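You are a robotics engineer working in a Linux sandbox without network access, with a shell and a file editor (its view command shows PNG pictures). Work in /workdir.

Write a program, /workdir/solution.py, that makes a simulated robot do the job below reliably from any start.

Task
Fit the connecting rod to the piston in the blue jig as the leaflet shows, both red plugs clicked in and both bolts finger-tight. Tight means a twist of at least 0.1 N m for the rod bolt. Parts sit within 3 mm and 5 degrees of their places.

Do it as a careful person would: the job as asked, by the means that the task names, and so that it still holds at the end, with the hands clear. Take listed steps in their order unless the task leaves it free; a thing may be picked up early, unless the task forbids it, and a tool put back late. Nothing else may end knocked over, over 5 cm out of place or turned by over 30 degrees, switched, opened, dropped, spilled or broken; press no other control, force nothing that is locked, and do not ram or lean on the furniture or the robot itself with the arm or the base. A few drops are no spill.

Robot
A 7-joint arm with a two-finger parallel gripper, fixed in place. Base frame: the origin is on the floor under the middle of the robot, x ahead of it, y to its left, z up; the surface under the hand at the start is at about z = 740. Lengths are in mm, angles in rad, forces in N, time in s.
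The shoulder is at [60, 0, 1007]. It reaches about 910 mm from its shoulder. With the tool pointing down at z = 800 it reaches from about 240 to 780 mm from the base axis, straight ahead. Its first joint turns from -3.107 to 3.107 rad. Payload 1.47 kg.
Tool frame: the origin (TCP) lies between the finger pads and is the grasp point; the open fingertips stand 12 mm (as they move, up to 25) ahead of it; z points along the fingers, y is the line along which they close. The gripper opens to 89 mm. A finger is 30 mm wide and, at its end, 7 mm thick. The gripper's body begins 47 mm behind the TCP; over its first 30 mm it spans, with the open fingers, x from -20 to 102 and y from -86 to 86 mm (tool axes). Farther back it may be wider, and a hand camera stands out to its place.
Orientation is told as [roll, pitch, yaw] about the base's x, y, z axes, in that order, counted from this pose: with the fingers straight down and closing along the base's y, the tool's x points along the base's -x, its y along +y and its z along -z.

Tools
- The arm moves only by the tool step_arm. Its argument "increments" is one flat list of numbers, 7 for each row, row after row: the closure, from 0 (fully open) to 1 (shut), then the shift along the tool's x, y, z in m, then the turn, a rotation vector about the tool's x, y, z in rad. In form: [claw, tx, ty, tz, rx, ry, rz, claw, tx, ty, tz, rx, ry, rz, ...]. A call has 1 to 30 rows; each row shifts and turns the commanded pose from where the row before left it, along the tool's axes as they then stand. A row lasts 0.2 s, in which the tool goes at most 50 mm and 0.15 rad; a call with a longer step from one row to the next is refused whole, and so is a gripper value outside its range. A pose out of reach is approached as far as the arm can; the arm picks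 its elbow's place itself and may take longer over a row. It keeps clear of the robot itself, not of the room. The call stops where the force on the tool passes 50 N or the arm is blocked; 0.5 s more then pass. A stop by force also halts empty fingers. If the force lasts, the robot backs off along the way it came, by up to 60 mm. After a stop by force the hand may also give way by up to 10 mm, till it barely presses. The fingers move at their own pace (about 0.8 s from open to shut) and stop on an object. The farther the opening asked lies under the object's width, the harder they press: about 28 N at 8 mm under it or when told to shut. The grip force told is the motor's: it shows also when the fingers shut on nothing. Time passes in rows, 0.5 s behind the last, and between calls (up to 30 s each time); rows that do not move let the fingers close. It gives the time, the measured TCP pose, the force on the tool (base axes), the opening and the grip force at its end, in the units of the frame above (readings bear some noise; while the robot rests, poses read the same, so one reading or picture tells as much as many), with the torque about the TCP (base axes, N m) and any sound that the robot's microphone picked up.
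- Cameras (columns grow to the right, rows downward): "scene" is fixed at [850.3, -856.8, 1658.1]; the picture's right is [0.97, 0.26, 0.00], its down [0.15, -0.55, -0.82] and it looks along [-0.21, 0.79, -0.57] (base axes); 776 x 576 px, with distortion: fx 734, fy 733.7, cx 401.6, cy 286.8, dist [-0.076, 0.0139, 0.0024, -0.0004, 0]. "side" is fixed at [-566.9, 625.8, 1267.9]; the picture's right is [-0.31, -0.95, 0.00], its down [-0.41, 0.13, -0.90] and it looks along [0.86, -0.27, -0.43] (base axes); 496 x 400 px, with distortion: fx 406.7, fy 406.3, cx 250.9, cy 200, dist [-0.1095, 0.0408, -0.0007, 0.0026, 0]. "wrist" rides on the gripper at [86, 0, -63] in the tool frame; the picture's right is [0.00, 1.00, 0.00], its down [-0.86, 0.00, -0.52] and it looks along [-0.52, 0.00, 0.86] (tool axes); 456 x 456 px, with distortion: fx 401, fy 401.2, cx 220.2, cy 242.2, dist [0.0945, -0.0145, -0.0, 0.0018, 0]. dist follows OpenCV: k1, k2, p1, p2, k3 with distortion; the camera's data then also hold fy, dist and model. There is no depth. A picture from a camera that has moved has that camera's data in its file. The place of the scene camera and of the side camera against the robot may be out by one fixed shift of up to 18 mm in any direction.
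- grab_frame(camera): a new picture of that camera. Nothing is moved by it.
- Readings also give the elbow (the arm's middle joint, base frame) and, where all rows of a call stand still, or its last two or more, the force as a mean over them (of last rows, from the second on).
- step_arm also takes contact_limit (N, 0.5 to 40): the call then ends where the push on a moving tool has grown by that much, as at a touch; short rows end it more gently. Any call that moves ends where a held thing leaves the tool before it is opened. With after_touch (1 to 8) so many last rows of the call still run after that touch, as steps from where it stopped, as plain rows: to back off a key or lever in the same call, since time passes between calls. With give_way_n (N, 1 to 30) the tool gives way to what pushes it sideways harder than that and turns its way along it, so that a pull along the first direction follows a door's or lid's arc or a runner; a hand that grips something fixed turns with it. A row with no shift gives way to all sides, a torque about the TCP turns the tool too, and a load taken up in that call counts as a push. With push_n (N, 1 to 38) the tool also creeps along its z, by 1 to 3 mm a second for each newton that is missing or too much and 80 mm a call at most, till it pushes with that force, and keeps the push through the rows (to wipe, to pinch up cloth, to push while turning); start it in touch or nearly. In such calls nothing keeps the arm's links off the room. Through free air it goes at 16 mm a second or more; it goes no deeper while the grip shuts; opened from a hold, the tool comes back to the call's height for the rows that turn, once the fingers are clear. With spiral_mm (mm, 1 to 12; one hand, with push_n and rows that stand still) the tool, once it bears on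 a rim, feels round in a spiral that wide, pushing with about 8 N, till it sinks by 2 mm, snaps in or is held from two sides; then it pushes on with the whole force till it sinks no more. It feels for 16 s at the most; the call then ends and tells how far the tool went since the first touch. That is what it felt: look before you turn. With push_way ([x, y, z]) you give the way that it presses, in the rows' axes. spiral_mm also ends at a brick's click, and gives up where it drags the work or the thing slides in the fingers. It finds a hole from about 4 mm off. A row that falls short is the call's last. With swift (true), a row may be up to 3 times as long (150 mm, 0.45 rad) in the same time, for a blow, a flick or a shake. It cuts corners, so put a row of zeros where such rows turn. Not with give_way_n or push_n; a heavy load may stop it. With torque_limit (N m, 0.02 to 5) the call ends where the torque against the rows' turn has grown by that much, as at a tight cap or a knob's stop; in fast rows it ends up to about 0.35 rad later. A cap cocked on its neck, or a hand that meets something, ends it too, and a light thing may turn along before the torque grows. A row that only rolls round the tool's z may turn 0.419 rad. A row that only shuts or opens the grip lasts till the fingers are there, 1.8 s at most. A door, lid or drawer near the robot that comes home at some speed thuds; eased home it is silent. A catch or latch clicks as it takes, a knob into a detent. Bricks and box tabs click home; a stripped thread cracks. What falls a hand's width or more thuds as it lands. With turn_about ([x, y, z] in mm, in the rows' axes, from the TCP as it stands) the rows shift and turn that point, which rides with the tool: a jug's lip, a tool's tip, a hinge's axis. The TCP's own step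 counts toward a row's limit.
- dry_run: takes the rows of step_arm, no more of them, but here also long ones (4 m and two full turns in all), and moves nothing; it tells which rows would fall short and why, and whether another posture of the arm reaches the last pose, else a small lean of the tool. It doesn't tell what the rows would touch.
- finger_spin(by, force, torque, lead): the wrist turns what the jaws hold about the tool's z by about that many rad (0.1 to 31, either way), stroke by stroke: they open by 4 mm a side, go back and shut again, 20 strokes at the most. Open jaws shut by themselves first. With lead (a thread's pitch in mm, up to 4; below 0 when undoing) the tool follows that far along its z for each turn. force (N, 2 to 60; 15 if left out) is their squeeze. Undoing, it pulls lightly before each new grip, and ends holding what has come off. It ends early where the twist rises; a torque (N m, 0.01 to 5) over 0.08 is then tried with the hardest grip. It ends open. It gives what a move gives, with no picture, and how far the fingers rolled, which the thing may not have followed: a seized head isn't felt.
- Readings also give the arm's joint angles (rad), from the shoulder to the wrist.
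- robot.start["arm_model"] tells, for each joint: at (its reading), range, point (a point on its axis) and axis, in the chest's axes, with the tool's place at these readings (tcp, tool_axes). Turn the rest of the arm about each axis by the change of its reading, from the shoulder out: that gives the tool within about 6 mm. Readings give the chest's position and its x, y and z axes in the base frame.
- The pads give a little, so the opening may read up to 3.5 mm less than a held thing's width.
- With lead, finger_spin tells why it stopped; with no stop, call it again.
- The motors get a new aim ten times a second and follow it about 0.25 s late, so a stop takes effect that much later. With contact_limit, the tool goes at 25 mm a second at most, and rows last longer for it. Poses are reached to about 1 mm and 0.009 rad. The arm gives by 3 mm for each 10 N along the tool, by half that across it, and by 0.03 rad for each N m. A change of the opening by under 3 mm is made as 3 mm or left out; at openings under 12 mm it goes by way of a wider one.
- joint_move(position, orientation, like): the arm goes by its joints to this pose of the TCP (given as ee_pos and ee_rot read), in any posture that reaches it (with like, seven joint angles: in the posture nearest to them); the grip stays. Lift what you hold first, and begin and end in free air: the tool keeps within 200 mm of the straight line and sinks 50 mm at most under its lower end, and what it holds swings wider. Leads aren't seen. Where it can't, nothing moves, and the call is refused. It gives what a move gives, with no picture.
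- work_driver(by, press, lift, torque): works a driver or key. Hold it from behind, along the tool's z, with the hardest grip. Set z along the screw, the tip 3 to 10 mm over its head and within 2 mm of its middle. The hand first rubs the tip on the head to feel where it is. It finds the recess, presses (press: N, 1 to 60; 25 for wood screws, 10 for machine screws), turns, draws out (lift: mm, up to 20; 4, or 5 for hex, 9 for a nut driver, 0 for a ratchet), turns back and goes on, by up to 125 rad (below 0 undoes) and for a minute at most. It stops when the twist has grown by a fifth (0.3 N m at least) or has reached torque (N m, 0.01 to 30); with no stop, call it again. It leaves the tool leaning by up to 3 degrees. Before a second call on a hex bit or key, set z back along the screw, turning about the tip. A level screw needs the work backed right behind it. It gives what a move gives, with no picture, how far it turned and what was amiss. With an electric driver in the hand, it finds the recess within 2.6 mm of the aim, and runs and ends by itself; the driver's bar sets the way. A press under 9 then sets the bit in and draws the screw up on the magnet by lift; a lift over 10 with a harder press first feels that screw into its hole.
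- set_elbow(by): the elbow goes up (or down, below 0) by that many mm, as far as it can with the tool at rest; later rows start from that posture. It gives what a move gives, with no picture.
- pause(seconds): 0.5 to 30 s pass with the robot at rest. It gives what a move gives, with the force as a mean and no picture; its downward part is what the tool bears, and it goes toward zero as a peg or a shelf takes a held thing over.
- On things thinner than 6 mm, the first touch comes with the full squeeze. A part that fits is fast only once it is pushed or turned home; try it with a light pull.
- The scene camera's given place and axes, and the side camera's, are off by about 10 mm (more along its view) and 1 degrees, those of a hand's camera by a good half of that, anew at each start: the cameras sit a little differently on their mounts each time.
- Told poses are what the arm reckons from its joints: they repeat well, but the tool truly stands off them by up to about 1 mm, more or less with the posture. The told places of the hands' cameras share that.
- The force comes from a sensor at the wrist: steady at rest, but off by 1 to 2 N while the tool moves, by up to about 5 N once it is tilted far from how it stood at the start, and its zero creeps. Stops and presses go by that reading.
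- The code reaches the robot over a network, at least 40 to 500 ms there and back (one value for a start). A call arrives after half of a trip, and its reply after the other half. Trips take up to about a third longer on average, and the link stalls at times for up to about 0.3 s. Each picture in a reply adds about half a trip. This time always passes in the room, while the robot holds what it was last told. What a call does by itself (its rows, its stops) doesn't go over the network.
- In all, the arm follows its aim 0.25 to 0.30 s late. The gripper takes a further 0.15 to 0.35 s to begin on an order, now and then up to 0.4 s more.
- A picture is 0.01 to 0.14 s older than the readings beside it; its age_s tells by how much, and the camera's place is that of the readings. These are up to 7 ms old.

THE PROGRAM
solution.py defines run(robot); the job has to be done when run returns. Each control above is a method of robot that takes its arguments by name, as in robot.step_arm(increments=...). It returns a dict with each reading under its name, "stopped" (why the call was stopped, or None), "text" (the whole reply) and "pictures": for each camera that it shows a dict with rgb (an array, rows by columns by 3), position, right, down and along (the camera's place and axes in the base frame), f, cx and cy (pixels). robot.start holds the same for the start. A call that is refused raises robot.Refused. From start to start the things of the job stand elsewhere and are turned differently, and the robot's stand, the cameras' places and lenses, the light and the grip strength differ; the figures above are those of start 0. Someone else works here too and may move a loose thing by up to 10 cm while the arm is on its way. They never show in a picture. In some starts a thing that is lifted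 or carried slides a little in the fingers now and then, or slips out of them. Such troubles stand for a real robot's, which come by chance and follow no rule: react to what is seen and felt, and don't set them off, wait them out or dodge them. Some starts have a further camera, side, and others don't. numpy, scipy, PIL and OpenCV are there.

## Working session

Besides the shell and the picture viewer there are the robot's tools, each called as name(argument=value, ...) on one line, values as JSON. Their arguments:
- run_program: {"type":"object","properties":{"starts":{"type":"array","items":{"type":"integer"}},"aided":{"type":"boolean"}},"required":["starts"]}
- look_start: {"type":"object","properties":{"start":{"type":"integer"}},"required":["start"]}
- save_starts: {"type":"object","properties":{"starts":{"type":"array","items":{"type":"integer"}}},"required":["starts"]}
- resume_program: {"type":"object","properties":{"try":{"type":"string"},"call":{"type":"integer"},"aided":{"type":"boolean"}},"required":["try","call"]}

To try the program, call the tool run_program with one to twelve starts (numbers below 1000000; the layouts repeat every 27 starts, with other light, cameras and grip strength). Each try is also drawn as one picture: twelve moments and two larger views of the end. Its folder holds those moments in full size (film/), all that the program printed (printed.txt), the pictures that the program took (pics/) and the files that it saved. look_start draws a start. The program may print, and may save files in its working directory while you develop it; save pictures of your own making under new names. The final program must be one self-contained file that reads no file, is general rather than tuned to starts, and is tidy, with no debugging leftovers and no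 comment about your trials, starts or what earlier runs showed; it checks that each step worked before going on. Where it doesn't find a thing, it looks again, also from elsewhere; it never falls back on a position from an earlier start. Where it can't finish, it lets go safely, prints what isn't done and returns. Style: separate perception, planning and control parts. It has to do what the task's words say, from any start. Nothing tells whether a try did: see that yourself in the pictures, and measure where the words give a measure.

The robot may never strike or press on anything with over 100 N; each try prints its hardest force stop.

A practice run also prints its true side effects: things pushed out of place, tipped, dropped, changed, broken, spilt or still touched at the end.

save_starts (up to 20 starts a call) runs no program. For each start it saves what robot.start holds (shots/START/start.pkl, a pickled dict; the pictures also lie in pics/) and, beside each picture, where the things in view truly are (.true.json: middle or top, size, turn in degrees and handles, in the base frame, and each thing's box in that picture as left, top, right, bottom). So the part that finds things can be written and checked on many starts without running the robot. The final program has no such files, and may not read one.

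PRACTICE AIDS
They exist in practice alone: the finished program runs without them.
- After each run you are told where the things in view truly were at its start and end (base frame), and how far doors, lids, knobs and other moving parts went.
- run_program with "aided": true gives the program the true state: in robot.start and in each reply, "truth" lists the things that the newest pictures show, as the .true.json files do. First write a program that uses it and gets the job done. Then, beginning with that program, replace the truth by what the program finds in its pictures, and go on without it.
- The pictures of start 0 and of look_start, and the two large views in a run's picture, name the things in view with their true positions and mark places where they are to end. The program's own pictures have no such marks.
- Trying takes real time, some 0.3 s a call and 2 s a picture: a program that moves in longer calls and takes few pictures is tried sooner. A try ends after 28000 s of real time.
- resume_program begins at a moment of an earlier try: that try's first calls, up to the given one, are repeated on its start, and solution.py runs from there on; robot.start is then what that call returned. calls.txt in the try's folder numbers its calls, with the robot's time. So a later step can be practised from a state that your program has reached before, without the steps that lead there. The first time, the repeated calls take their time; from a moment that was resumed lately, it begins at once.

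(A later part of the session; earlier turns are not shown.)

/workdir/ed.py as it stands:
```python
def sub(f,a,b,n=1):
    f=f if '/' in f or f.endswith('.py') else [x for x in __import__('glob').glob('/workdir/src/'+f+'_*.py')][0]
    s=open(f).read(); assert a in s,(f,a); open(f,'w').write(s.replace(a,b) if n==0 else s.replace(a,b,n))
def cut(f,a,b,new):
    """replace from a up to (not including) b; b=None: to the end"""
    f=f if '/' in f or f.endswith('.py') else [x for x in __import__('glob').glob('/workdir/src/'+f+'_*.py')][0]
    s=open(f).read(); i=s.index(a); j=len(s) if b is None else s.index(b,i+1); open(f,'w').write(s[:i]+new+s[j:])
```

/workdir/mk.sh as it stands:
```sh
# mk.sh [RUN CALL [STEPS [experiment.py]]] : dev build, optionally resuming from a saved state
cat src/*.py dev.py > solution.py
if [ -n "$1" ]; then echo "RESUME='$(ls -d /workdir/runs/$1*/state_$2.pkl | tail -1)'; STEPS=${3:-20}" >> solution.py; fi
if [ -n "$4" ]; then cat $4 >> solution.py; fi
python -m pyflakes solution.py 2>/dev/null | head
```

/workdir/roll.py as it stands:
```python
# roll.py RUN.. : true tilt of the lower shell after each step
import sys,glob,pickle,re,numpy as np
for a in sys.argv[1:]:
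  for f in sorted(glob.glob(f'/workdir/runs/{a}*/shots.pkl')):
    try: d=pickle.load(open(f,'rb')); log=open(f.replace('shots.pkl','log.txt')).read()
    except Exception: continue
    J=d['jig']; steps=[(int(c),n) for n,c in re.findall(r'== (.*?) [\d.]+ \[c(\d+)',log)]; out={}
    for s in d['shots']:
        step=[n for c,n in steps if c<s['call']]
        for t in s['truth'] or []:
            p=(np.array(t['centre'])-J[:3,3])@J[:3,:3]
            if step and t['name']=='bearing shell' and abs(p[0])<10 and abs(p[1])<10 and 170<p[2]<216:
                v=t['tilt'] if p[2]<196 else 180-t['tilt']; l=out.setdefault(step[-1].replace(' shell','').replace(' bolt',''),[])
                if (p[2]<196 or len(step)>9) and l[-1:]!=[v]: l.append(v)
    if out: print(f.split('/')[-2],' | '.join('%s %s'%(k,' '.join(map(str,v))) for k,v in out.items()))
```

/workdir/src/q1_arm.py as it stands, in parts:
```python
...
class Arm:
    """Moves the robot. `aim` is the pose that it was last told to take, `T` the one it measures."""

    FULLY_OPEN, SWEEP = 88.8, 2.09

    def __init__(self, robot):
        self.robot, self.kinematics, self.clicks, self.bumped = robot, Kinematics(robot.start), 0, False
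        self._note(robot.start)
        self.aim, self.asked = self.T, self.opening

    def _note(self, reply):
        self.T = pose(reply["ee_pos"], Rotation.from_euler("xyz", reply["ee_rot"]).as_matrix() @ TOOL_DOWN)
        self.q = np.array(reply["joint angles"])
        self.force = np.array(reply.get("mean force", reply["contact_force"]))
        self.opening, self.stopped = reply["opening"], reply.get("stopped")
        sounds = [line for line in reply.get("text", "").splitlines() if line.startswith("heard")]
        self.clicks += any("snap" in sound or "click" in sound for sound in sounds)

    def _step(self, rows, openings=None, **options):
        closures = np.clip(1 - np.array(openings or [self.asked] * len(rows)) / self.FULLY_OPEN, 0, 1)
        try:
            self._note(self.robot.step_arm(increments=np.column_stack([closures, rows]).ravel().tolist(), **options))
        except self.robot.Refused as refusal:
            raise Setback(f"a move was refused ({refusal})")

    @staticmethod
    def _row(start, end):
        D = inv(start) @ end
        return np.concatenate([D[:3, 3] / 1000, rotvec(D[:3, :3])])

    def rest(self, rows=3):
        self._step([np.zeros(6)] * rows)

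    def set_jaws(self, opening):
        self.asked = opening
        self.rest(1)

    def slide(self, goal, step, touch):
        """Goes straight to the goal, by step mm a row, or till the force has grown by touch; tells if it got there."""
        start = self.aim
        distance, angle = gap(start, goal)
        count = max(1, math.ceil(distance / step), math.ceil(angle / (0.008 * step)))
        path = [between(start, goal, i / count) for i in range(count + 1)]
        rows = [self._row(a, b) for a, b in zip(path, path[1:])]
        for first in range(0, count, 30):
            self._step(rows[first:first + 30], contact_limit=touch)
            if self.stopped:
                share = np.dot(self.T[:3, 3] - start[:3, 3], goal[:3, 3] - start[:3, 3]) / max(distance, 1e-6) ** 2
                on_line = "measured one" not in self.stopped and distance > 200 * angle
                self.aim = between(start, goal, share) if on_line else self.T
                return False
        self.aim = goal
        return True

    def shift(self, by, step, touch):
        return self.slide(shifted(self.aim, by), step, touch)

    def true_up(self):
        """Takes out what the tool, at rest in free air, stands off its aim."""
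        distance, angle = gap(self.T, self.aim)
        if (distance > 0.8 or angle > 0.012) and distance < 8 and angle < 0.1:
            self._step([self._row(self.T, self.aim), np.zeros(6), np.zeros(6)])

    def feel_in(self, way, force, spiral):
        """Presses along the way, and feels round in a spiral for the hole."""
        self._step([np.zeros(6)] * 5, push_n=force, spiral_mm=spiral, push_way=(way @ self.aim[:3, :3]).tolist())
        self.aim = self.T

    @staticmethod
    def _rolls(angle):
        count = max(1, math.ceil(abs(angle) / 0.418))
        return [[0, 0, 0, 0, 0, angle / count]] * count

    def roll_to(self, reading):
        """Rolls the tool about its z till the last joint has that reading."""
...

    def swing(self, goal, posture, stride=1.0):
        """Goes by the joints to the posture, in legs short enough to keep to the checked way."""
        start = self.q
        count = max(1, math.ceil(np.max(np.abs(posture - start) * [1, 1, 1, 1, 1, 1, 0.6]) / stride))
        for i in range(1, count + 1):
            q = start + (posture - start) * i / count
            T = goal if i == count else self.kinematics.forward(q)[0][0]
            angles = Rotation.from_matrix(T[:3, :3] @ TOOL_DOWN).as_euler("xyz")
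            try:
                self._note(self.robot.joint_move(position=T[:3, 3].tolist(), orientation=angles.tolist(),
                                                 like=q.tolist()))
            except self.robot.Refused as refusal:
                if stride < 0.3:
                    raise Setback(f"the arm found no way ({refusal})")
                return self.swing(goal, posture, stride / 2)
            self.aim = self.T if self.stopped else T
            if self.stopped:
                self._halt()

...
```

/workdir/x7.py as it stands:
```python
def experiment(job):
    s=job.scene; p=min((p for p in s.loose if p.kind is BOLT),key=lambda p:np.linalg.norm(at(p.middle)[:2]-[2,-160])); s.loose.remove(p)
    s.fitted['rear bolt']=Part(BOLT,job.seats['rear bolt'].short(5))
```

resume_program(try="051_start22", call=548, aided=true)

```text
start 22: the program ran to its end; ended at 1562 s after 109 calls; force stops 0; side effects: none; picture: runs/055_start22/film.png
truly, at the start (base frame, mm): connecting rod middle [468.0, 140.0, 831.0], turned -47.0 degrees; rod bearing cap middle [664.0, -96.0, 757.0], turned -116.0 degrees; bare piston middle [407.0, 280.0, 790.0], turned -45.0 degrees; gudgeon pin middle [426.0, 443.0, 753.0], turned 94.0 degrees; bearing shell middle [443.0, 22.0, 753.0], turned 43.0 degrees; bearing shell middle [720.0, 6.0, 753.0], turned -74.0 degrees; yellow transit core middle [660.0, 183.0, 776.0], turned 0.0 degrees; dowel sleeve middle [354.0, 523.0, 748.0], turned -104.0 degrees; dowel sleeve middle [126.0, 364.0, 748.0], turned 86.0 degrees; red pin plug middle [243.0, 402.0, 767.0], turned 128.0 degrees; red pin plug middle [550.0, 16.0, 767.0], turned 135.0 degrees; rod bolt middle [245.0, 471.0, 755.0], turned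 72.0 degrees; rod bolt middle [303.0, 175.0, 747.0], turned -4.0 degrees; orange rod stand middle [476.0, 146.0, 816.0], turned -47.0 degrees; wide parts board middle [255.0, 418.0, 759.0], turned -45.0 degrees
truly, at the end (base frame, mm): connecting rod middle [407.0, 280.0, 859.0], turned -46.0 degrees; rod bearing cap middle [407.0, 280.0, 953.0], turned -46.0 degrees; bare piston middle [408.0, 280.0, 790.0], turned -45.0 degrees; gudgeon pin middle [408.0, 280.0, 801.0], turned -45.0 degrees; bearing shell middle [408.0, 280.0, 949.0], turned -45.0 degrees; yellow transit core middle [407.0, 280.0, 935.0], turned 135.0 degrees; red pin plug middle [381.0, 306.0, 801.0], turned -135.0 degrees; red pin plug middle [434.0, 254.0, 801.0], turned 45.0 degrees; rod bolt middle [381.0, 255.0, 947.0], turned 66.0 degrees; rod bolt middle [433.0, 306.0, 947.0], turned -86.0 degrees; orange rod stand middle [476.0, 146.0, 816.0], turned -47.0 degrees; wide parts board middle [255.0, 418.0, 759.0], turned -45.0 degrees
left []
```

```bash
cd /workdir; cut -c1-150 runs/055_start22/log.txt; grep -B2 -A1 finger_spin runs/055_start22/calls.txt
```

```text
== rear bolt 0.0 [c502 p-1] clock 1285 real 2 cpu 1
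  TILT 1 travel tour [c503 p-1]
  check 0.60 [ 0.6 -0.2  5.5] r[-0.3  0.5  0. ] true [ 1. -1. -1.] tilt 0 [c509 p1]
  jig seen [0.5 0.6 0.8]
  advanced short 0.4 [  0.8  37.9 253.9] F[-1.   0.6  0.1] op 22.0  [c515 p2]
  stroke False q7 2.09 [  1.   37.5 253.9] F[-1.2  0.8  0.3] op 22.0  6.3 s real 16
  stroke False q7 2.09 [  0.8  37.6 253.2] F[-0.8  0.6  0.2] op 22.0  7.6 s real 17
  stroke False q7 2.09 [  0.6  37.8 253.7] F[-0.7  0.4  0.4] op 22.0  7.5 s real 15
  stroke False q7 2.08 [  0.5  37.5 253.9] F[-1.   0.1  0.3] op 22.0  8.0 s real 17
  stroke False q7 2.10 [  0.9  37.4 253.8] F[-0.9  0.4  0.3] op 22.4  7.8 s real 18
  stroke False q7 2.09 [  0.5  37.8 253.4] F[-0.8  0.4  0.6] op 22.0  7.9 s real 18
  stroke True q7 -1.52 [  1.   37.1 253.2] F[-1.7  0.4  0.3] op 22.4  7.3 s real 13
  screw True None [  0.8  36.6 252.8] F[-0.9  0.5  0.3] op 23.2  [c534 p2]
  TILT 2 g picture [c538 p2]
  check 0.60 [0.1 0.3 0.1] r[ 0.1 -0.   0. ] true [ 1. -1. -1.] tilt 0 [c542 p4]
== front bolt 0.0 [c542 p4] clock 1397 real 183 cpu 2
  confirm True bolt [-242.    10.5   16.3] lying 0.65 by 1.9 mm 2.0 deg [c549 p6]
  plan ('[-231.1   -8.8   36.9] tilt 8 lean -0 cam 119', 'w 13.6 op 27', '') 1s
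  picked op 13.2 refit 0.1 mm 0.1 deg [c558 p8]
  carried [-15.2 -27.7 252.7] tilt 75 lean -0 cam 150 gap 8 op 21.6 [c561 p8]
  pads 0.53 [ 1.1 -3.8] 8.5 deg true [ 2. -2.  0.] tilt 9 p9
  carried [-16.7 -27.5 250.4] tilt 83 lean 1 cam 140 gap 8 op 21.6 [c564 p9]
  jig seen [0.7 0.2 0.1]
  true_up 1.0 0.004 -> 1.0 0.008
  advanced short -1.3 [-16.9 -26.2 249.2] F[-1.6 -1.1  1.4] op 13.2  [c569 p10]
  left [-16.3 -26.3 294.6] F[-0.9 -0.9  1.4] op 22.0  [c571 p10]
  check 0.55 [0.8 0.5 5.2] r[ 0.2 -0.6  0. ] true [ 0. -1. -1.] tilt 0 [c579 p12]
  jig seen [ 0.4 -0.2 -0.6]
  advanced short -0.1 [ -0.2 -36.1 252. ] F[-0.8  0.5  0.4] op 22.0  [c584 p13]
  stroke False q7 2.05 [ -0.4 -36.2 252.1] F[-1.1  0.8  0.4] op 21.2  7.2 s real 15
  stroke False q7 2.07 [  0.1 -36.4 252. ] F[-0.8  0.6  0.1] op 22.4  7.9 s real 15
  stroke False q7 2.10 [  0.1 -36.5 252. ] F[-0.7  0.6  0.3] op 22.0  7.7 s real 13
  stroke False q7 2.10 [  0.2 -36.3 252.1] F[-1.   0.6  0.1] op 22.0  8.5 s real 14
  stroke False q7 2.09 [  0.2 -36.3 251.9] F[-0.6  0.5  1. ] op 22.0  7.5 s real 15
  stroke True q7 2.01 [ -0.  -36.4 251.7] F[-1.   0.7  2.2] op 22.4  8.0 s real 22
  screw True None [ -0.  -37.  251.3] F[-1.2  0.6  0.2] op 21.2  [c601 p13]
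  TILT 3 g picture [c605 p13]
  check 0.66 [-0.2  0.2  0.4] r[-0.3  0.1  0. ] true [ 0. -0. -1.] tilt 0 [c608 p15]
FINAL lower shell [ 1  0 26]/177; core [ 1 -1 -1]/6; upper shell [1 0 0]/177;
end [c609 p15] clock 1562 real 414 cpu 10
578 1362.0 s step_arm
579 1363.7 s step_arm
580 1379.6 s finger_spin
581 1380.7 s step_arm
--
645 1531.5 s step_arm
646 1533.4 s step_arm
647 1545.5 s finger_spin
648 1546.7 s step_arm
```

```bash
cd /workdir; cat > /tmp/e.py <<'E'
from ed import *
cut('q1','    @staticmethod\n    def _rolls','    def swing','''    @staticmethod
    def _rolls(angle, step):
        count = max(1, math.ceil(abs(angle) / step))
        return [[0, 0, 0, 0, 0, angle / count]] * count

    def roll_to(self, reading):
        """Rolls the tool about its z till the last joint has that reading."""
        self._step(self._rolls(reading - self.q[6], self.FASTEST_ROLL))
        self.aim = self.T

    def stroke(self, grip, angle, step, torque):
        """Shuts the jaws to the grip, rolls by the angle and lets go; tells whether the twist rose to the torque."""
        rows = [np.zeros(6), *self._rolls(angle, step), np.zeros(6)]
        self._step(rows, [grip] * (len(rows) - 1) + [self.asked], torque_limit=torque)
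        self.aim, stopped = self.T, self.stopped
        if stopped:
            self.rest(1)
        return "torque" in (stopped or "")

    def _nip_up(self, width, torque):
        """Tries the full torque on a head that has begun to bear; tells whether it took it."""
        self.roll_to(min(self.q[6], 0))
        if self.stroke(width - 8, 1.5, 0.15, torque):
            return True
        self.roll_to(0)
        self._note(self.robot.finger_spin(by=2, force=15, lead=0.05, torque=torque))
        tight = "torque asked for" in (self.stopped or "")
        self.rest(1)
        return tight

    def screw(self, width, torque, strokes):
        """Runs a head of that width down by long, brisk rolls of the wrist; tells whether it took the torque."""
        reading, tight = self.q[6], False
        for _ in range(strokes):
            self.roll_to(-self.SWEEP)
            tight = self.stroke(width - 2, 2 * self.SWEEP, self.FASTEST_ROLL, 0.6 * torque) and self._nip_up(width, torque)
            if tight:
                break
        self.roll_to(reading)
        return tight

''')
sub('q1','FULLY_OPEN, SWEEP = 88.8, 2.09','FULLY_OPEN, SWEEP, FASTEST_ROLL = 88.8, 2.085, 0.418')
E
python /tmp/e.py; sh mk.sh 051_start22 501 20 x7.py
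```

```text
(no output)
```

resume_program(try="051_start22", call=548, aided=true)

```text
start 22: the program ran to its end; ended at 1544 s after 111 calls; force stops 0; side effects: none; picture: runs/056_start22/film.png
truly, at the start (base frame, mm): connecting rod middle [468.0, 140.0, 831.0], turned -47.0 degrees; rod bearing cap middle [664.0, -96.0, 757.0], turned -116.0 degrees; bare piston middle [407.0, 280.0, 790.0], turned -45.0 degrees; gudgeon pin middle [426.0, 443.0, 753.0], turned 94.0 degrees; bearing shell middle [443.0, 22.0, 753.0], turned 43.0 degrees; bearing shell middle [720.0, 6.0, 753.0], turned -74.0 degrees; yellow transit core middle [660.0, 183.0, 776.0], turned 0.0 degrees; dowel sleeve middle [354.0, 523.0, 748.0], turned -104.0 degrees; dowel sleeve middle [126.0, 364.0, 748.0], turned 86.0 degrees; red pin plug middle [243.0, 402.0, 767.0], turned 128.0 degrees; red pin plug middle [550.0, 16.0, 767.0], turned 135.0 degrees; rod bolt middle [245.0, 471.0, 755.0], turned 72.0 degrees; rod bolt middle [303.0, 175.0, 747.0], turned -4.0 degrees; orange rod stand middle [476.0, 146.0, 816.0], turned -47.0 degrees; wide parts board middle [255.0, 418.0, 759.0], turned -45.0 degrees
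truly, at the end (base frame, mm): connecting rod middle [407.0, 280.0, 859.0], turned -45.0 degrees; rod bearing cap middle [408.0, 280.0, 953.0], turned -46.0 degrees; bare piston middle [408.0, 280.0, 790.0], turned -45.0 degrees; gudgeon pin middle [408.0, 280.0, 801.0], turned -45.0 degrees; bearing shell middle [408.0, 280.0, 949.0], turned -45.0 degrees; yellow transit core middle [408.0, 280.0, 935.0], turned 135.0 degrees; red pin plug middle [381.0, 306.0, 801.0], turned -135.0 degrees; red pin plug middle [434.0, 254.0, 801.0], turned 45.0 degrees; rod bolt middle [381.0, 255.0, 947.0], turned 51.0 degrees; rod bolt middle [434.0, 306.0, 947.0], turned -85.0 degrees; orange rod stand middle [476.0, 146.0, 816.0], turned -47.0 degrees; wide parts board middle [255.0, 418.0, 759.0], turned -45.0 degrees
left []
```

```bash
cd /workdir; grep "stroke\|TILT\|screw\|FINAL\|!!!" runs/056_start22/log.txt | cut -c1-150
```

```text
  TILT 1 travel tour [c503 p-1]
  stroke False q7 2.09 [  0.8  37.1 253.4] F[-0.9  0.5  0.4] op 22.0  4.3 s real 14
  stroke False q7 2.09 [  0.5  37.6 253.8] F[-0.8  0.3  0.3] op 21.6  4.8 s real 14
  stroke False q7 2.09 [  0.7  37.6 253.4] F[-0.8  0.4  0.2] op 22.4  4.3 s real 13
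  stroke False q7 2.09 [  1.   37.5 253.6] F[-1.1  0.2  0.1] op 22.0  5.0 s real 14
  stroke False q7 2.08 [  1.3  37.6 253.8] F[-0.8  0.4  0.3] op 22.4  4.8 s real 13
  stroke False q7 2.09 [  0.4  37.5 253.4] F[-1.   0.3  0.3] op 22.4  4.3 s real 11
  stroke True q7 -1.52 [  1.   37.3 253.2] F[-1.5  0.4  0.4] op 22.4  3.6 s real 8
  stroke True q7 -1.45 [  0.8  37.1 253.2] F[-0.7  0.3  0.2] op 22.0  3.6 s real 7
  screw True None [  0.8  37.3 253.1] F[-0.8  0.4  0.3] op 22.0  [c534 p2]
  TILT 2 g picture [c538 p2]
  stroke False q7 2.03 [  0.8 -35.8 253.1] F[-1.2  0.5  0.4] op 22.0  4.8 s real 13
  stroke False q7 2.09 [  0.9 -35.6 253. ] F[-1.   0.6  0.3] op 22.4  4.5 s real 12
  stroke False q7 2.08 [  0.7 -35.3 253.1] F[-1.   0.4  0.3] op 22.4  4.3 s real 10
  stroke False q7 2.07 [  0.8 -35.6 252.9] F[-1.1  0.8  0.1] op 22.0  4.3 s real 10
  stroke False q7 2.10 [  1.  -35.7 252.9] F[-0.7  0.7  0.2] op 22.4  4.6 s real 13
  stroke False q7 2.07 [  1.2 -36.1 252.8] F[-1.   0.6  0.3] op 22.0  5.0 s real 13
  stroke True q7 -1.83 [  0.8 -36.2 252.7] F[-0.7  0.6  0.3] op 22.4  3.6 s real 9
  stroke True q7 -1.75 [  0.5 -36.3 252.6] F[-0.6  0.5  0.3] op 22.0  4.0 s real 9
  screw True None [  0.5 -36.3 252.5] F[-0.8  0.6  0.5] op 22.0  [c603 p13]
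FINAL lower shell [ 1  0 26]/178; core [ 1  0 -1]/6; upper shell [1 0 0]/178;
```

```bash
cd /workdir; sh mk.sh; cat sum.py | head -20
```

```text
# sum.py RUNPREFIX : anomalies of each try
import sys,glob,re
for d in sorted(sum((glob.glob(f'/workdir/runs/{a}*') for a in sys.argv[1:]),[]),key=lambda d:(d.split('/')[-1][:3],int(re.findall(r'start(\d+)',d)[0]))):
    try: ls=open(d+'/log.txt').read().splitlines()
    except OSError: continue
    st=int(re.findall(r'start(\d+)',d)[0]); print('#',d.split('/')[-1],'L%d'%(st%27)); step=''
    for l in ls:
        s=l.strip()
        if s.startswith('=='): step=' '.join(s.split('[')[0].split()[1:-1])
        elif s.startswith(('!!!','ROUGH','SHOVE','FINAL','end','Trace','search')) or ('***' in s and 'snap' not in s) or 'Error' in s: print('  ',step+':' if s[:3] not in('FIN','end') else '',re.sub(r'\s+',' ',s)[:170])
```

run_program(starts=[24,25,26,10], aided=true)

```text
start 24: the program ran to its end; ended at 1416 s after 538 calls; force stops 0; side effects: none; picture: runs/057_start24/film.png
truly, at the start (base frame, mm): connecting rod middle [645.0, 33.0, 831.0], turned -38.0 degrees; rod bearing cap middle [769.0, -184.0, 757.0], turned -58.0 degrees; bare piston middle [549.0, 139.0, 790.0], turned -45.0 degrees; gudgeon pin middle [602.0, 260.0, 753.0], turned -91.0 degrees; bearing shell middle [842.0, -213.0, 753.0], turned -145.0 degrees; bearing shell middle [915.0, -66.0, 753.0], turned -36.0 degrees; yellow transit core middle [530.0, -8.0, 768.0], turned -118.0 degrees; dowel sleeve middle [488.0, 226.0, 748.0], turned -85.0 degrees; dowel sleeve middle [392.0, 70.0, 748.0], turned 133.0 degrees; red pin plug middle [371.0, 261.0, 767.0], turned 125.0 degrees; red pin plug middle [662.0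, -148.0, 767.0], turned 131.0 degrees; rod bolt middle [571.0, 324.0, 747.0], turned 32.0 degrees; rod bolt middle [537.0, 243.0, 747.0], turned 125.0 degrees; wide parts board middle [384.0, 277.0, 759.0], turned -48.0 degrees; orange rod stand middle [651.0, 41.0, 816.0], turned -38.0 degrees
truly, at the end (base frame, mm): connecting rod middle [549.0, 138.0, 859.0], turned -45.0 degrees; rod bearing cap middle [769.0, -184.0, 757.0], turned -58.0 degrees; bare piston middle [549.0, 138.0, 790.0], turned -45.0 degrees; gudgeon pin middle [550.0, 137.0, 801.0], turned 135.0 degrees; bearing shell middle [842.0, -213.0, 753.0], turned -145.0 degrees; bearing shell middle [915.0, -66.0, 753.0], turned -36.0 degrees; yellow transit core middle [530.0, -8.0, 768.0], turned -118.0 degrees; dowel sleeve middle [575.0, 164.0, 937.0], turned -84.0 degrees; dowel sleeve middle [-119.0, -641.0, 6.0], turned 88.0 degrees; red pin plug middle [523.0, 164.0, 801.0], turned 45.0 degrees; red pin plug middle [575.0, 112.0, 801.0], turned 45.0 degrees; rod bolt middle [571.0, 324.0, 747.0], turned 32.0 degrees; rod bolt middle [537.0, 243.0, 747.0], turned 125.0 degrees; wide parts board middle [384.0, 277.0, 759.0], turned -48.0 degrees; rod leaflet middle [155.0, 525.0, 873.0], turned -37.0 degrees; orange rod stand middle [650.0, 41.0, 816.0], turned -38.0 degrees
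front sleeve: the arm was stopped on its way (the held thing left the tool)
dev stop

start 25: the program ran to its end; ended at 637 s after 243 calls; force stops 1, the hardest at 50 N; side effects: none; picture: runs/057_start25/film.png
truly, at the start (base frame, mm): connecting rod middle [361.0, 393.0, 831.0], turned -43.0 degrees; rod bearing cap middle [682.0, 225.0, 757.0], turned 80.0 degrees; bare piston middle [266.0, 492.0, 790.0], turned -45.0 degrees; gudgeon pin middle [190.0, 396.0, 753.0], turned -71.0 degrees; bearing shell middle [621.0, 189.0, 753.0], turned 42.0 degrees; bearing shell middle [575.0, 267.0, 753.0], turned -40.0 degrees; yellow transit core middle [515.0, 165.0, 768.0], turned -100.0 degrees; dowel sleeve middle [67.0, 753.0, 748.0], turned -138.0 degrees; dowel sleeve middle [399.0, 525.0, 748.0], turned -14.0 degrees; red pin plug middle [135.0, 613.0, 767.0], turned 122.0 degrees; red pin plug middle [404.0, 248.0, 767.0], turned 130.0 degrees; rod bolt middle [348.0, 603.0, 747.0], turned -68.0 degrees; rod bolt middle [84.0, 659.0, 755.0], turned -32.0 degrees; narrow parts board middle [467.0, 312.0, 753.0], turned -43.0 degrees; orange rod stand middle [368.0, 400.0, 816.0], turned -43.0 degrees
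truly, at the end (base frame, mm): connecting rod middle [505.0, 247.0, 757.0], turned 134.0 degrees; rod bearing cap middle [682.0, 225.0, 757.0], turned 80.0 degrees; bare piston middle [266.0, 492.0, 790.0], turned -45.0 degrees; gudgeon pin middle [190.0, 396.0, 753.0], turned -71.0 degrees; bearing shell middle [631.0, 180.0, 753.0], turned 16.0 degrees; bearing shell middle [620.0, 242.0, 752.0], turned 154.0 degrees; yellow transit core middle [454.0, 171.0, 768.0], turned -140.0 degrees; dowel sleeve middle [399.0, 525.0, 748.0], turned -14.0 degrees; red pin plug middle [135.0, 613.0, 767.0], turned 122.0 degrees; red pin plug middle [423.0, 233.0, 765.0], turned -44.0 degrees; rod bolt middle [348.0, 603.0, 747.0], turned -68.0 degrees; rod bolt middle [84.0, 659.0, 755.0], turned -32.0 degrees; wide parts board middle [149.0, 628.0, 759.0], turned -51.0 degrees; orange rod stand middle [393.0, 395.0, 816.0], turned -52.0 degrees; rod leaflet middle [-153.0, 901.0, 873.0], turned -46.0 degrees
dev stop

start 26: the program ran to its end; ended at 3517 s after 1232 calls; force stops 0; side effects: rod shell0 on the floor; picture: runs/057_start26/film.png
truly, at the start (base frame, mm): connecting rod middle [372.0, 375.0, 831.0], turned -47.0 degrees; rod bearing cap middle [523.0, 99.0, 757.0], turned 162.0 degrees; bare piston middle [266.0, 492.0, 790.0], turned -45.0 degrees; gudgeon pin middle [122.0, 430.0, 754.0], turned 135.0 degrees; bearing shell middle [359.0, 583.0, 753.0], turned -173.0 degrees; bearing shell middle [549.0, 217.0, 753.0], turned -52.0 degrees; yellow transit core middle [467.0, 471.0, 768.0], turned 52.0 degrees; dowel sleeve middle [121.0, 527.0, 756.0], turned 16.0 degrees; dowel sleeve middle [99.0, 690.0, 756.0],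 turned 102.0 degrees; red pin plug middle [120.0, 632.0, 767.0], turned 130.0 degrees; red pin plug middle [391.0, 225.0, 767.0], turned 124.0 degrees; rod bolt middle [329.0, 628.0, 747.0], turned 36.0 degrees; rod bolt middle [49.0, 571.0, 755.0], turned 107.0 degrees; orange rod stand middle [379.0, 382.0, 816.0], turned -47.0 degrees; narrow parts board middle [461.0, 281.0, 753.0], turned -49.0 degrees
truly, at the end (base frame, mm): 
lower shell: the hand met something on its way to the shell
lower shell: no good hold on the shell was found
lower shell: the jaws did not close on the shell as they should
lower shell: the shell slipped out
lower shell: no good hold on the shell was found
lower shell: no good hold on the shell was found
lower shell: no good hold on the shell was found
Not done: lower shell, core, upper shell, cap, rear bolt, front bolt.

start 10: the program ran to its end; ended at 2106 s after 852 calls; force stops 0; side effects: none; picture: runs/057_start10/film.png
truly, at the start (base frame, mm): 
truly, at the end (base frame, mm): connecting rod middle [492.0, -54.0, 859.0], turned -136.0 degrees; rod bearing cap middle [492.0, -53.0, 953.0], turned -136.0 degrees; bare piston middle [492.0, -54.0, 790.0], turned -135.0 degrees; gudgeon pin middle [492.0, -54.0, 801.0], turned 45.0 degrees; bearing shell middle [492.0, -54.0, 923.0], turned 44.0 degrees; bearing shell middle [491.0, -54.0, 949.0], turned -136.0 degrees; yellow transit core middle [492.0, -54.0, 935.0], turned -136.0 degrees; dowel sleeve middle [466.0, -27.0, 937.0], turned 79.0 degrees; red pin plug middle [518.0, -28.0, 801.0], turned 149.0 degrees; red pin plug middle [466.0, -80.0, 801.0], turned -45.0 degrees; rod bolt middle [501.0, -268.0, 747.0], turned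 -54.0 degrees; rod bolt middle [518.0, -80.0, 947.0], turned 86.0 degrees; orange rod stand middle [368.0, -138.0, 816.0], turned -141.0 degrees; narrow parts board middle [294.0, -230.0, 753.0], turned -134.0 degrees; wide parts board middle [631.0, 118.0, 759.0], turned -138.0 degrees
front sleeve: the arm was stopped on its way (the held thing left the tool)
rear bolt: there is no way to take the bolt
front bolt: there is no way to take the bolt
front bolt: there is no way to take the bolt
front bolt: there is no way to take the bolt
front bolt: there is no way to take the bolt
front bolt: there is no way to take the bolt
front bolt: there is no way to take the bolt
front bolt: there is no way to take the bolt
Not done: front bolt.
```

```bash
cd /workdir; python sum.py 057 | cut -c1-200; python roll.py 057
```

```text
# 057_start10 L10
   rod: SHOVE bolt [ 91.2 101.7 8.4] lying 0.44 ('[ 87.5 71.4 139.8] tilt 23 lean -0 cam 122', 24.0, array([94., 25.])) 69s
   rod: search None [179.9 138.3 6.9]
   front sleeve: *** heard: thud [c388 p77]
   front sleeve: !!! the arm was stopped on its way (the held thing left the tool) [c388 p77]
   front sleeve: search sleeve [256.6 11.1 195.8]
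   rear bolt: ROUGH None 20s
   rear bolt: SHOVE bolt [157.7 155.7 8.5] lying 0.44 None 160s
   rear bolt: !!! there is no way to take the bolt [c678 p137]
   front bolt: ROUGH None 19s
   front bolt: SHOVE bolt [157.6 155.8 8.5] lying 0.47 None 151s
   front bolt: !!! there is no way to take the bolt [c771 p149]
   front bolt: ROUGH None 20s
   front bolt: SHOVE bolt [157.6 156.1 8.5] lying 0.44 None 158s
   front bolt: !!! there is no way to take the bolt [c783 p151]
   front bolt: ROUGH None 21s
   front bolt: SHOVE bolt [157.7 155.7 8.5] lying 0.44 None 158s
   front bolt: !!! there is no way to take the bolt [c795 p153]
   front bolt: ROUGH None 23s
   front bolt: SHOVE bolt [157.6 155.7 8.5] lying 0.44 None 164s
   front bolt: !!! there is no way to take the bolt [c808 p155]
   front bolt: ROUGH None 22s
   front bolt: SHOVE bolt [157.7 155.6 8.5] lying 0.43 None 167s
   front bolt: !!! there is no way to take the bolt [c821 p157]
   front bolt: ROUGH None 21s
   front bolt: SHOVE bolt [157.7 155.7 8.5] lying 0.43 None 157s
   front bolt: !!! there is no way to take the bolt [c833 p159]
   front bolt: ROUGH None 18s
   front bolt: SHOVE bolt [157.6 155.7 8.5] lying 0.43 None 148s
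   front bolt: !!! there is no way to take the bolt [c846 p161]
    FINAL pin [0 0 0]/3; lower shell [0 0 0]/1; core [ 0 0 -1]/9; upper shell [ 0 -1 -1]/179;
    end [c852 p161] clock 2105 real 3594 cpu 1815
# 057_start24 L24
   rod: SHOVE pin [-47.9 124. 13.9] lying 0.48 None 4s
   rod: SHOVE shell [403.2 114. 0.2] lying 0.48 None 45s
   rod: SHOVE bolt [-126.2 143.1 8.4] lying 0.38 None 86s
   pin: ROUGH ('[-60.4 115. 33. ] tilt 35 lean -7 cam -132', 'w 68.0 op 72', 'STAGE [ 180. -127. 13.7]') 29s
   pin: search pin [ 180. -127.2 13.1]
   front sleeve: *** heard: thud [c369 p74]
   front sleeve: !!! the arm was stopped on its way (the held thing left the tool) [c369 p74]
   front sleeve: *** heard: thud, thud, thud, thud [c370 p74]
   front sleeve: search sleeve [-14.2 -76.5 190.6]
   front sleeve: search sleeve None
   front sleeve: !!! no sleeve is to be seen [c538 p120]
    FINAL pin [2 1 1]/42;
    end [c538 p120] clock 1415 real 1957 cpu 669
# 057_start25 L25
   rod: search rod None
   rod: !!! the arm was stopped on its way (the force on the tool passed its limit at 50 N (the readings are from after the stop)) [c165 p43]
   rod: !!! no rod is to be seen [c243 p63]
    FINAL
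    end [c243 p63] clock 636 real 1492 cpu 856
# 057_start26 L26
   rod: SHOVE core [157. 127.4 27.9] lying 0.39 ('[183.5 104. 126.2] tilt 37 lean 24 cam -59', 24.0, array([97., -0.])) 60s
   rod: SHOVE bolt [-63.3 136. 8.3] lying 0.41 None 217s
   rod: SHOVE shell [ 2. 130.1 26.3] lying 0.45 None 6s
   rod: search None [254. 127.2 27.9]
   lower shell: ROUGH ('[ 37. 108.2 33.1] tilt 27 lean 4 cam 160', 'w 24.0 op 28', 'STAGE [380. -67. 26.4]') 28s
   lower shell: !!! the hand met something on its way to the shell [c370 p80]
   lower shell: search None [ 1.8 130.3 13.2]
   lower shell: ROUGH ('[ 36.8 109. 40.8] tilt 29 lean -1 cam 151', 'w 28.0 op 32', 'STAGE [380. -67. 26.4]') 27s
   lower shell: SHOVE shell [ 1.7 130.2 26.5] lying 0.55 ('[-49.2 134.3 30.7] tilt 51 lean -41 cam -87', 0.0, array([26., -7.])) 25s
   lower shell: ROUGH ('[ 37.5 112.6 37.2] tilt 25 lean 23 cam -84', 'w 36.0 op 40', 'STAGE [380. -67. 26.4]') 29s
   lower shell: SHOVE shell [ 21.6 128.4 26.4] lying 0.50 ('[ 25.5 129.3 58.7] tilt 40 lean 40 cam -107', 88.0, array([-15., -4.])) 53s
   lower shell: ROUGH None 26s
   lower shell: SHOVE shell [ 14.4 130.5 26.4] lying 0.52 ('[ 53.7 115.6 32.9] tilt 22 lean 5 cam 166', 0.0, array([-16., -9.])) 79s
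   lower shell: search shell [ 1.4 123.1 13.2]
   lower shell: ROUGH None 24s
   lower shell: SHOVE shell [ 12. 126.8 26.4] lying 0.49 ('[-24.1 107.3 37.1] tilt 40 lean -38 cam -75', 0.0, array([15., -0.])) 23s
   lower shell: ROUGH None 24s
   lower shell: SHOVE shell [ 16.6 127.7 26.4] lying 0.48 ('[ 62. 109.2 34.5] tilt 23 lean 0 cam -6', 0.0, array([-33., -9.])) 72s
   lower shell: search shell [-13. 119.8 13.2]
   lower shell: ROUGH None 25s
   lower shell: SHOVE shell [ 4.4 129. 26.4] lying 0.53 ('[-39.8 112.1 29.9] tilt 53 lean 5 cam 29', 0.0, array([ 9., -16.])) 23s
   lower shell: !!! no good hold on the shell was found [c576 p114]
   lower shell: search shell [ 12.1 115.5 13.2]
   lower shell: ROUGH None 25s
   lower shell: SHOVE shell [ 5.8 124.1 26.4] lying 0.56 ('[-29.7 110.1 37.5] tilt 41 lean -39 cam -72', 0.0, array([16., -4.])) 26s
   lower shell: ROUGH None 27s
   lower shell: SHOVE shell [ 7.8 120.2 26.4] lying 0.51 ('[ 45.9 109.7 31.4] tilt 27 lean 1 cam -8', 0.0, array([-26., -7.])) 26s
   lower shell: search shell [-15.9 113.8 13.3]
   lower shell: ROUGH None 26s
   lower shell: SHOVE shell [ -1.2 120.8 26.5] lying 0.52 ('[-40.7 105.1 29.6] tilt 58 lean 9 cam 34', 0.0, array([18., -5.])) 28s
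   lower shell: ROUGH None 29s
   lower shell: SHOVE shell [ 4.1 119.4 26.4] lying 0.46 ('[-35.2 131.1 32. ] tilt 52 lean -36 cam -99', 0.0, array([18., -0.])) 28s
   lower shell: ROUGH None 26s
   lower shell: SHOVE shell [ 10.5 118.8 26.4] lying 0.48 ('[ -6.8 124.1 59.9] tilt 62 lean -60 cam -70', 88.0, array([15., -4.])) 60s
   lower shell: ROUGH ('[ 34. 105.6 35. ] tilt 30 lean -15 cam 6', 'w 28.0 op 32', 'STAGE [380. -67. 26.4]') 29s
   lower shell: !!! the jaws did not close on the shell as they should [c761 p144]
   lower shell: ROUGH ('[ 47. 104.7 27.5] tilt 5 lean 5 cam -105', 'w 84.0 op 88', 'STAGE [ -80. -127. 26.4]') 33s
   lower shell: SHOVE shell [ 17.8 129.4 26.4] lying 0.33 None 161s
   lower shell: !!! the shell slipped out [c797 p148]
   lower shell: search shell [ -79.7 -128.1 57.4]
   lower shell: *** heard: thud [c807 p150]
   lower shell: !!! the arm was stopped on its way (the held thing left the tool) [c807 p150]
   lower shell: *** heard: thud [c808 p150]
   lower shell: !!! no good hold on the shell was found [c991 p189]
   lower shell: !!! no good hold on the shell was found [c1109 p213]
   lower shell: !!! no good hold on the shell was found [c1231 p237]
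    FINAL pin [-1 0 0]/157;
    end [c1232 p237] clock 3517 real 4795 cpu 2365
057_start10 upper 0 | cap 0 | rear 0 1 | front 1
```

```bash
cd /workdir; export OMP_NUM_THREADS=1 OPENBLAS_NUM_THREADS=1; cut -c1-420 runs/057_start25/log.txt | head -14; sed -n 75,150p src/d4_fixtures.py; python pics.py 057_start25 0 1 2 3 8 12 21 23 -o
```

```text
cal [-7.3  6.7 10.1] r[-0.2  0.5  4.9] mount [ -7.7   2.7 -13. ] r[ 0.2  2.7 -3.8] 4
cal [-1.8  0.3  1.5] r[ 0.1  0.5 -0.1] mount [ -7.1   4.8 -14.5] r[ 0.6  2.6 -3.6] 20
fixtures narrow board [271.   5.] leaflet [-589.   15.] 3s
cal [0.  0.  1.3] r[-0.1 -0.1 -0.3] mount [ -5.8   4.5 -15.7] r[ 0.4  2.4 -3.5] 25
fixtures narrow board [271.   5.] leaflet [-581.   15.] 4s
review 25 new:  doubts [[405.0, -82.0], [-177.0, -1.0], [420.0, -76.0], [21.0, -121.0], [6.0, -115.0], [-192.0, 5.0], [33.0, -133.0], [264.0, -97.0], [-9.0, -109.0], [411.0, -61.0], [279.0, -91.0], [399.0, -97.0], [-159.0, -1.0], [417.0, -94.0]] lacking ['rod', 'pin', 'plug', 'sleeve', 'shell', 'core', 'cap', 'bolt'] 103s [c93 p24]
review 3 new: shell [320.5   9.5  39.2] z[ 0.18 -0.08 -0.98] 0.36 doubts [[369.0, -112.0], [351.0, -25.0], [354.0, -67.0], [375.0, -70.0], [330.0, -70.0], [315.0, -64.0], [351.0, -112.0], [342.0, -43.0], [330.0, -121.0], [387.0, -58.0], [378.0, -94.0], [330.0, -88.0], [366.0, -31.0], [345.0, -82.0]] lacking ['rod', 'pin', 'plug', 'sleeve', 'shell', 'core', 'cap', 'bolt'] 122s [c103 p27]
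review 3 new:  doubts [[-180.0, 8.0], [-165.0, 2.0], [-195.0, 2.0], [-177.0, -10.0], [-168.0, 20.0], [-246.0, 8.0], [-261.0, 14.0], [-234.0, -7.0], [-84.0, -49.0], [-150.0, -4.0], [-90.0, 38.0], [-162.0, -79.0], [-96.0, -13.0], [-93.0, 14.0]] lacking ['rod', 'pin', 'plug', 'sleeve', 'shell', 'core', 'cap', 'bolt'] 39s [c114 p30]
review 3 new: core [ 340.  -111.3   37.9] z[0.76 0.64 0.13] 0.27 doubts [[351.0, -115.0], [369.0, -85.0], [327.0, -58.0], [414.0, -67.0], [372.0, -55.0], [381.0, -97.0], [396.0, -70.0], [348.0, -55.0], [288.0, -97.0], [396.0, -28.0], [402.0, 2.0], [357.0, -73.0], [342.0, -31.0], [408.0, -52.0]] lacking ['rod', 'pin', 'plug', 'sleeve', 'shell', 'cap', 'bolt'] 92s [c125 p33]
review 3 new:  doubts [[18.0, -133.0], [-12.0, -112.0], [33.0, -127.0], [3.0, -118.0], [-90.0, -46.0], [-60.0, -82.0], [60.0, -79.0], [27.0, -112.0], [33.0, -145.0], [-15.0, -91.0], [-33.0, -88.0], [-96.0, -31.0], [9.0, -103.0], [-3.0, -133.0]] lacking ['rod', 'pin', 'plug', 'sleeve', 'shell', 'cap', 'bolt'] 86s [c140 p36]
== rod 0.0 [c140 p36] clock 333 real 902 cpu 459
  search rod None
    !!! the arm was stopped on its way (the force on the tool passed its limit at 50 N (the readings are from after the stop)) [c165 p43]
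    fixtures narrow board [289.   9.] leaflet [-581.   20.] wide board [-179.   28.] 3s
def likeness(tints, colour, tolerance=0.2):
    return np.exp(-0.5 * np.sum(np.square(tints - TINTS[colour]), axis=-1) / tolerance ** 2)


def find_plate(chart, likely, mesh):
    """The pose, but for a half turn, in which the mesh's base plate best covers a likely patch of the chart."""
    low, high = mesh.solids[0].low, mesh.solids[0].high
    cells = np.stack(np.meshgrid(*[span(-55, 55, 1) * Chart.CELL] * 2), -1)
    best, found = 0.0, None
    for yaw in rad(span(-90, 87, 3)):
        beyond = np.max(np.abs(cells @ turn(Z * yaw)[:2, :2]) - (high - low)[:2] / 2, axis=-1)
        inside, around = beyond < 0, (beyond > 0) & (beyond < 14)
        fit = cv2.filter2D(likely, -1, inside / inside.sum() - around / around.sum(), borderType=cv2.BORDER_CONSTANT)
        _, most, _, (column, row) = cv2.minMaxLoc(fit)
        if most > best:
            best, found = most, pose(chart.points[row, column], chart.jig[:3, :3] @ turn(Z * yaw))
    return [found @ side @ pose(-(low + high) / 2 * [1, 1, 0]) for side in (np.eye(4), HALF_TURN)] if best > 0.2 else []


def nearest_views(views, point, screens, count):
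    """The views that show the point best, from sides as different as may be."""
    seeing = [view for view in views if view.sees(point[None], screens, 25)[0]]
    ways = np.array([view.position - point for view in seeing]).reshape(-1, 3)
    worth, chosen = 1 / np.linalg.norm(ways, axis=1), []
    for _ in range(min(count, len(seeing))):
        best = int(np.argmax(worth))
        chosen.append(seeing[best])
        worth *= np.minimum(0.3 + np.linalg.norm(unit(ways) - unit(ways[best]), axis=1), 1)
        worth[best] = 0
    return chosen


ON_BENCH = spread([8, 8, 0.3, 0.002, 0.002, 0.1])


def find_fixture(mesh, guesses, views, others, least):
    """The body, standing on the bench near one of the guesses, that the views bear out best; or None."""
    clues = [Clues(view, 0, others, []) for view in views]
    shifts = grid(span(-33, 33, 3), span(-33, 33, 3), [0])
    guesses = sorted((best_shift(Body(mesh, T), clues, others, shifts) for T in guesses), key=lambda guess: -guess[0])
    bodies = [Body(mesh, fitted(Body(mesh, T), views, others, ON_BENCH, (8, 4, 2, 2))) for _, T in guesses[:4]]
    shares = [evidence(body, views, others)[0] for body in bodies]
    return bodies[int(np.argmax(shares))] if max(shares, default=0) > least else None


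def find_fixtures(jig, views):
    """The bench's tint in the views, and by name those of the stand, the boards and the leaflet that they show."""
    chart, others = Chart(jig), [Body(JIG, jig), Body(PISTON, jig)]
    masks = [~view.silhouette([*others, *view.fingers]) for view in views]
    tints = middle_values(chart.layers(views, [view.tints for view in views], masks, BOARD_TOP))
    white = np.median(tints[np.linalg.norm(tints, axis=2) > 0], axis=0)
    for _ in range(2):
        white = np.median(tints[np.linalg.norm(tints - white, axis=2) < 0.2], axis=0)
    found = {}
    for name, mesh, colour in (("stand", STAND, "orange"), ("wide board", WIDE_BOARD, "wood"),
                               ("narrow board", NARROW_BOARD, "wood")):
        likely = likeness(tints - white, colour)
        for body in found.values():
            likely[body.mesh.distance(apply(inv(body.T), chart.points + 4 * Z), 5) < 3] = 0
        guesses = [T @ spin(Z, rad(yaw)) for T in find_plate(chart, likely, mesh) for yaw in (-2, 0, 2)]
        near = nearest_views(views, guesses[0][:3, 3] + 15 * Z, others, 7) if guesses else []
        body = near and find_fixture(mesh, guesses, near, [*others, *found.values()], 0.25)
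        if body:
            found[name] = body
    guesses = [jig @ pose((x, y, 0), turn(Z * rad(yaw))) for x, y, yaw in grid((-600, -540, -480), (-15, 45), span(-16, 16, 2))]
    near = nearest_views(views, apply(jig, (-350, -40, 100)), others, 6)
    body = near and find_fixture(LEAFLET, guesses, near, [*others, *found.values()], 0.2)
    if body:
        found["leaflet"] = body
    return white, found
```

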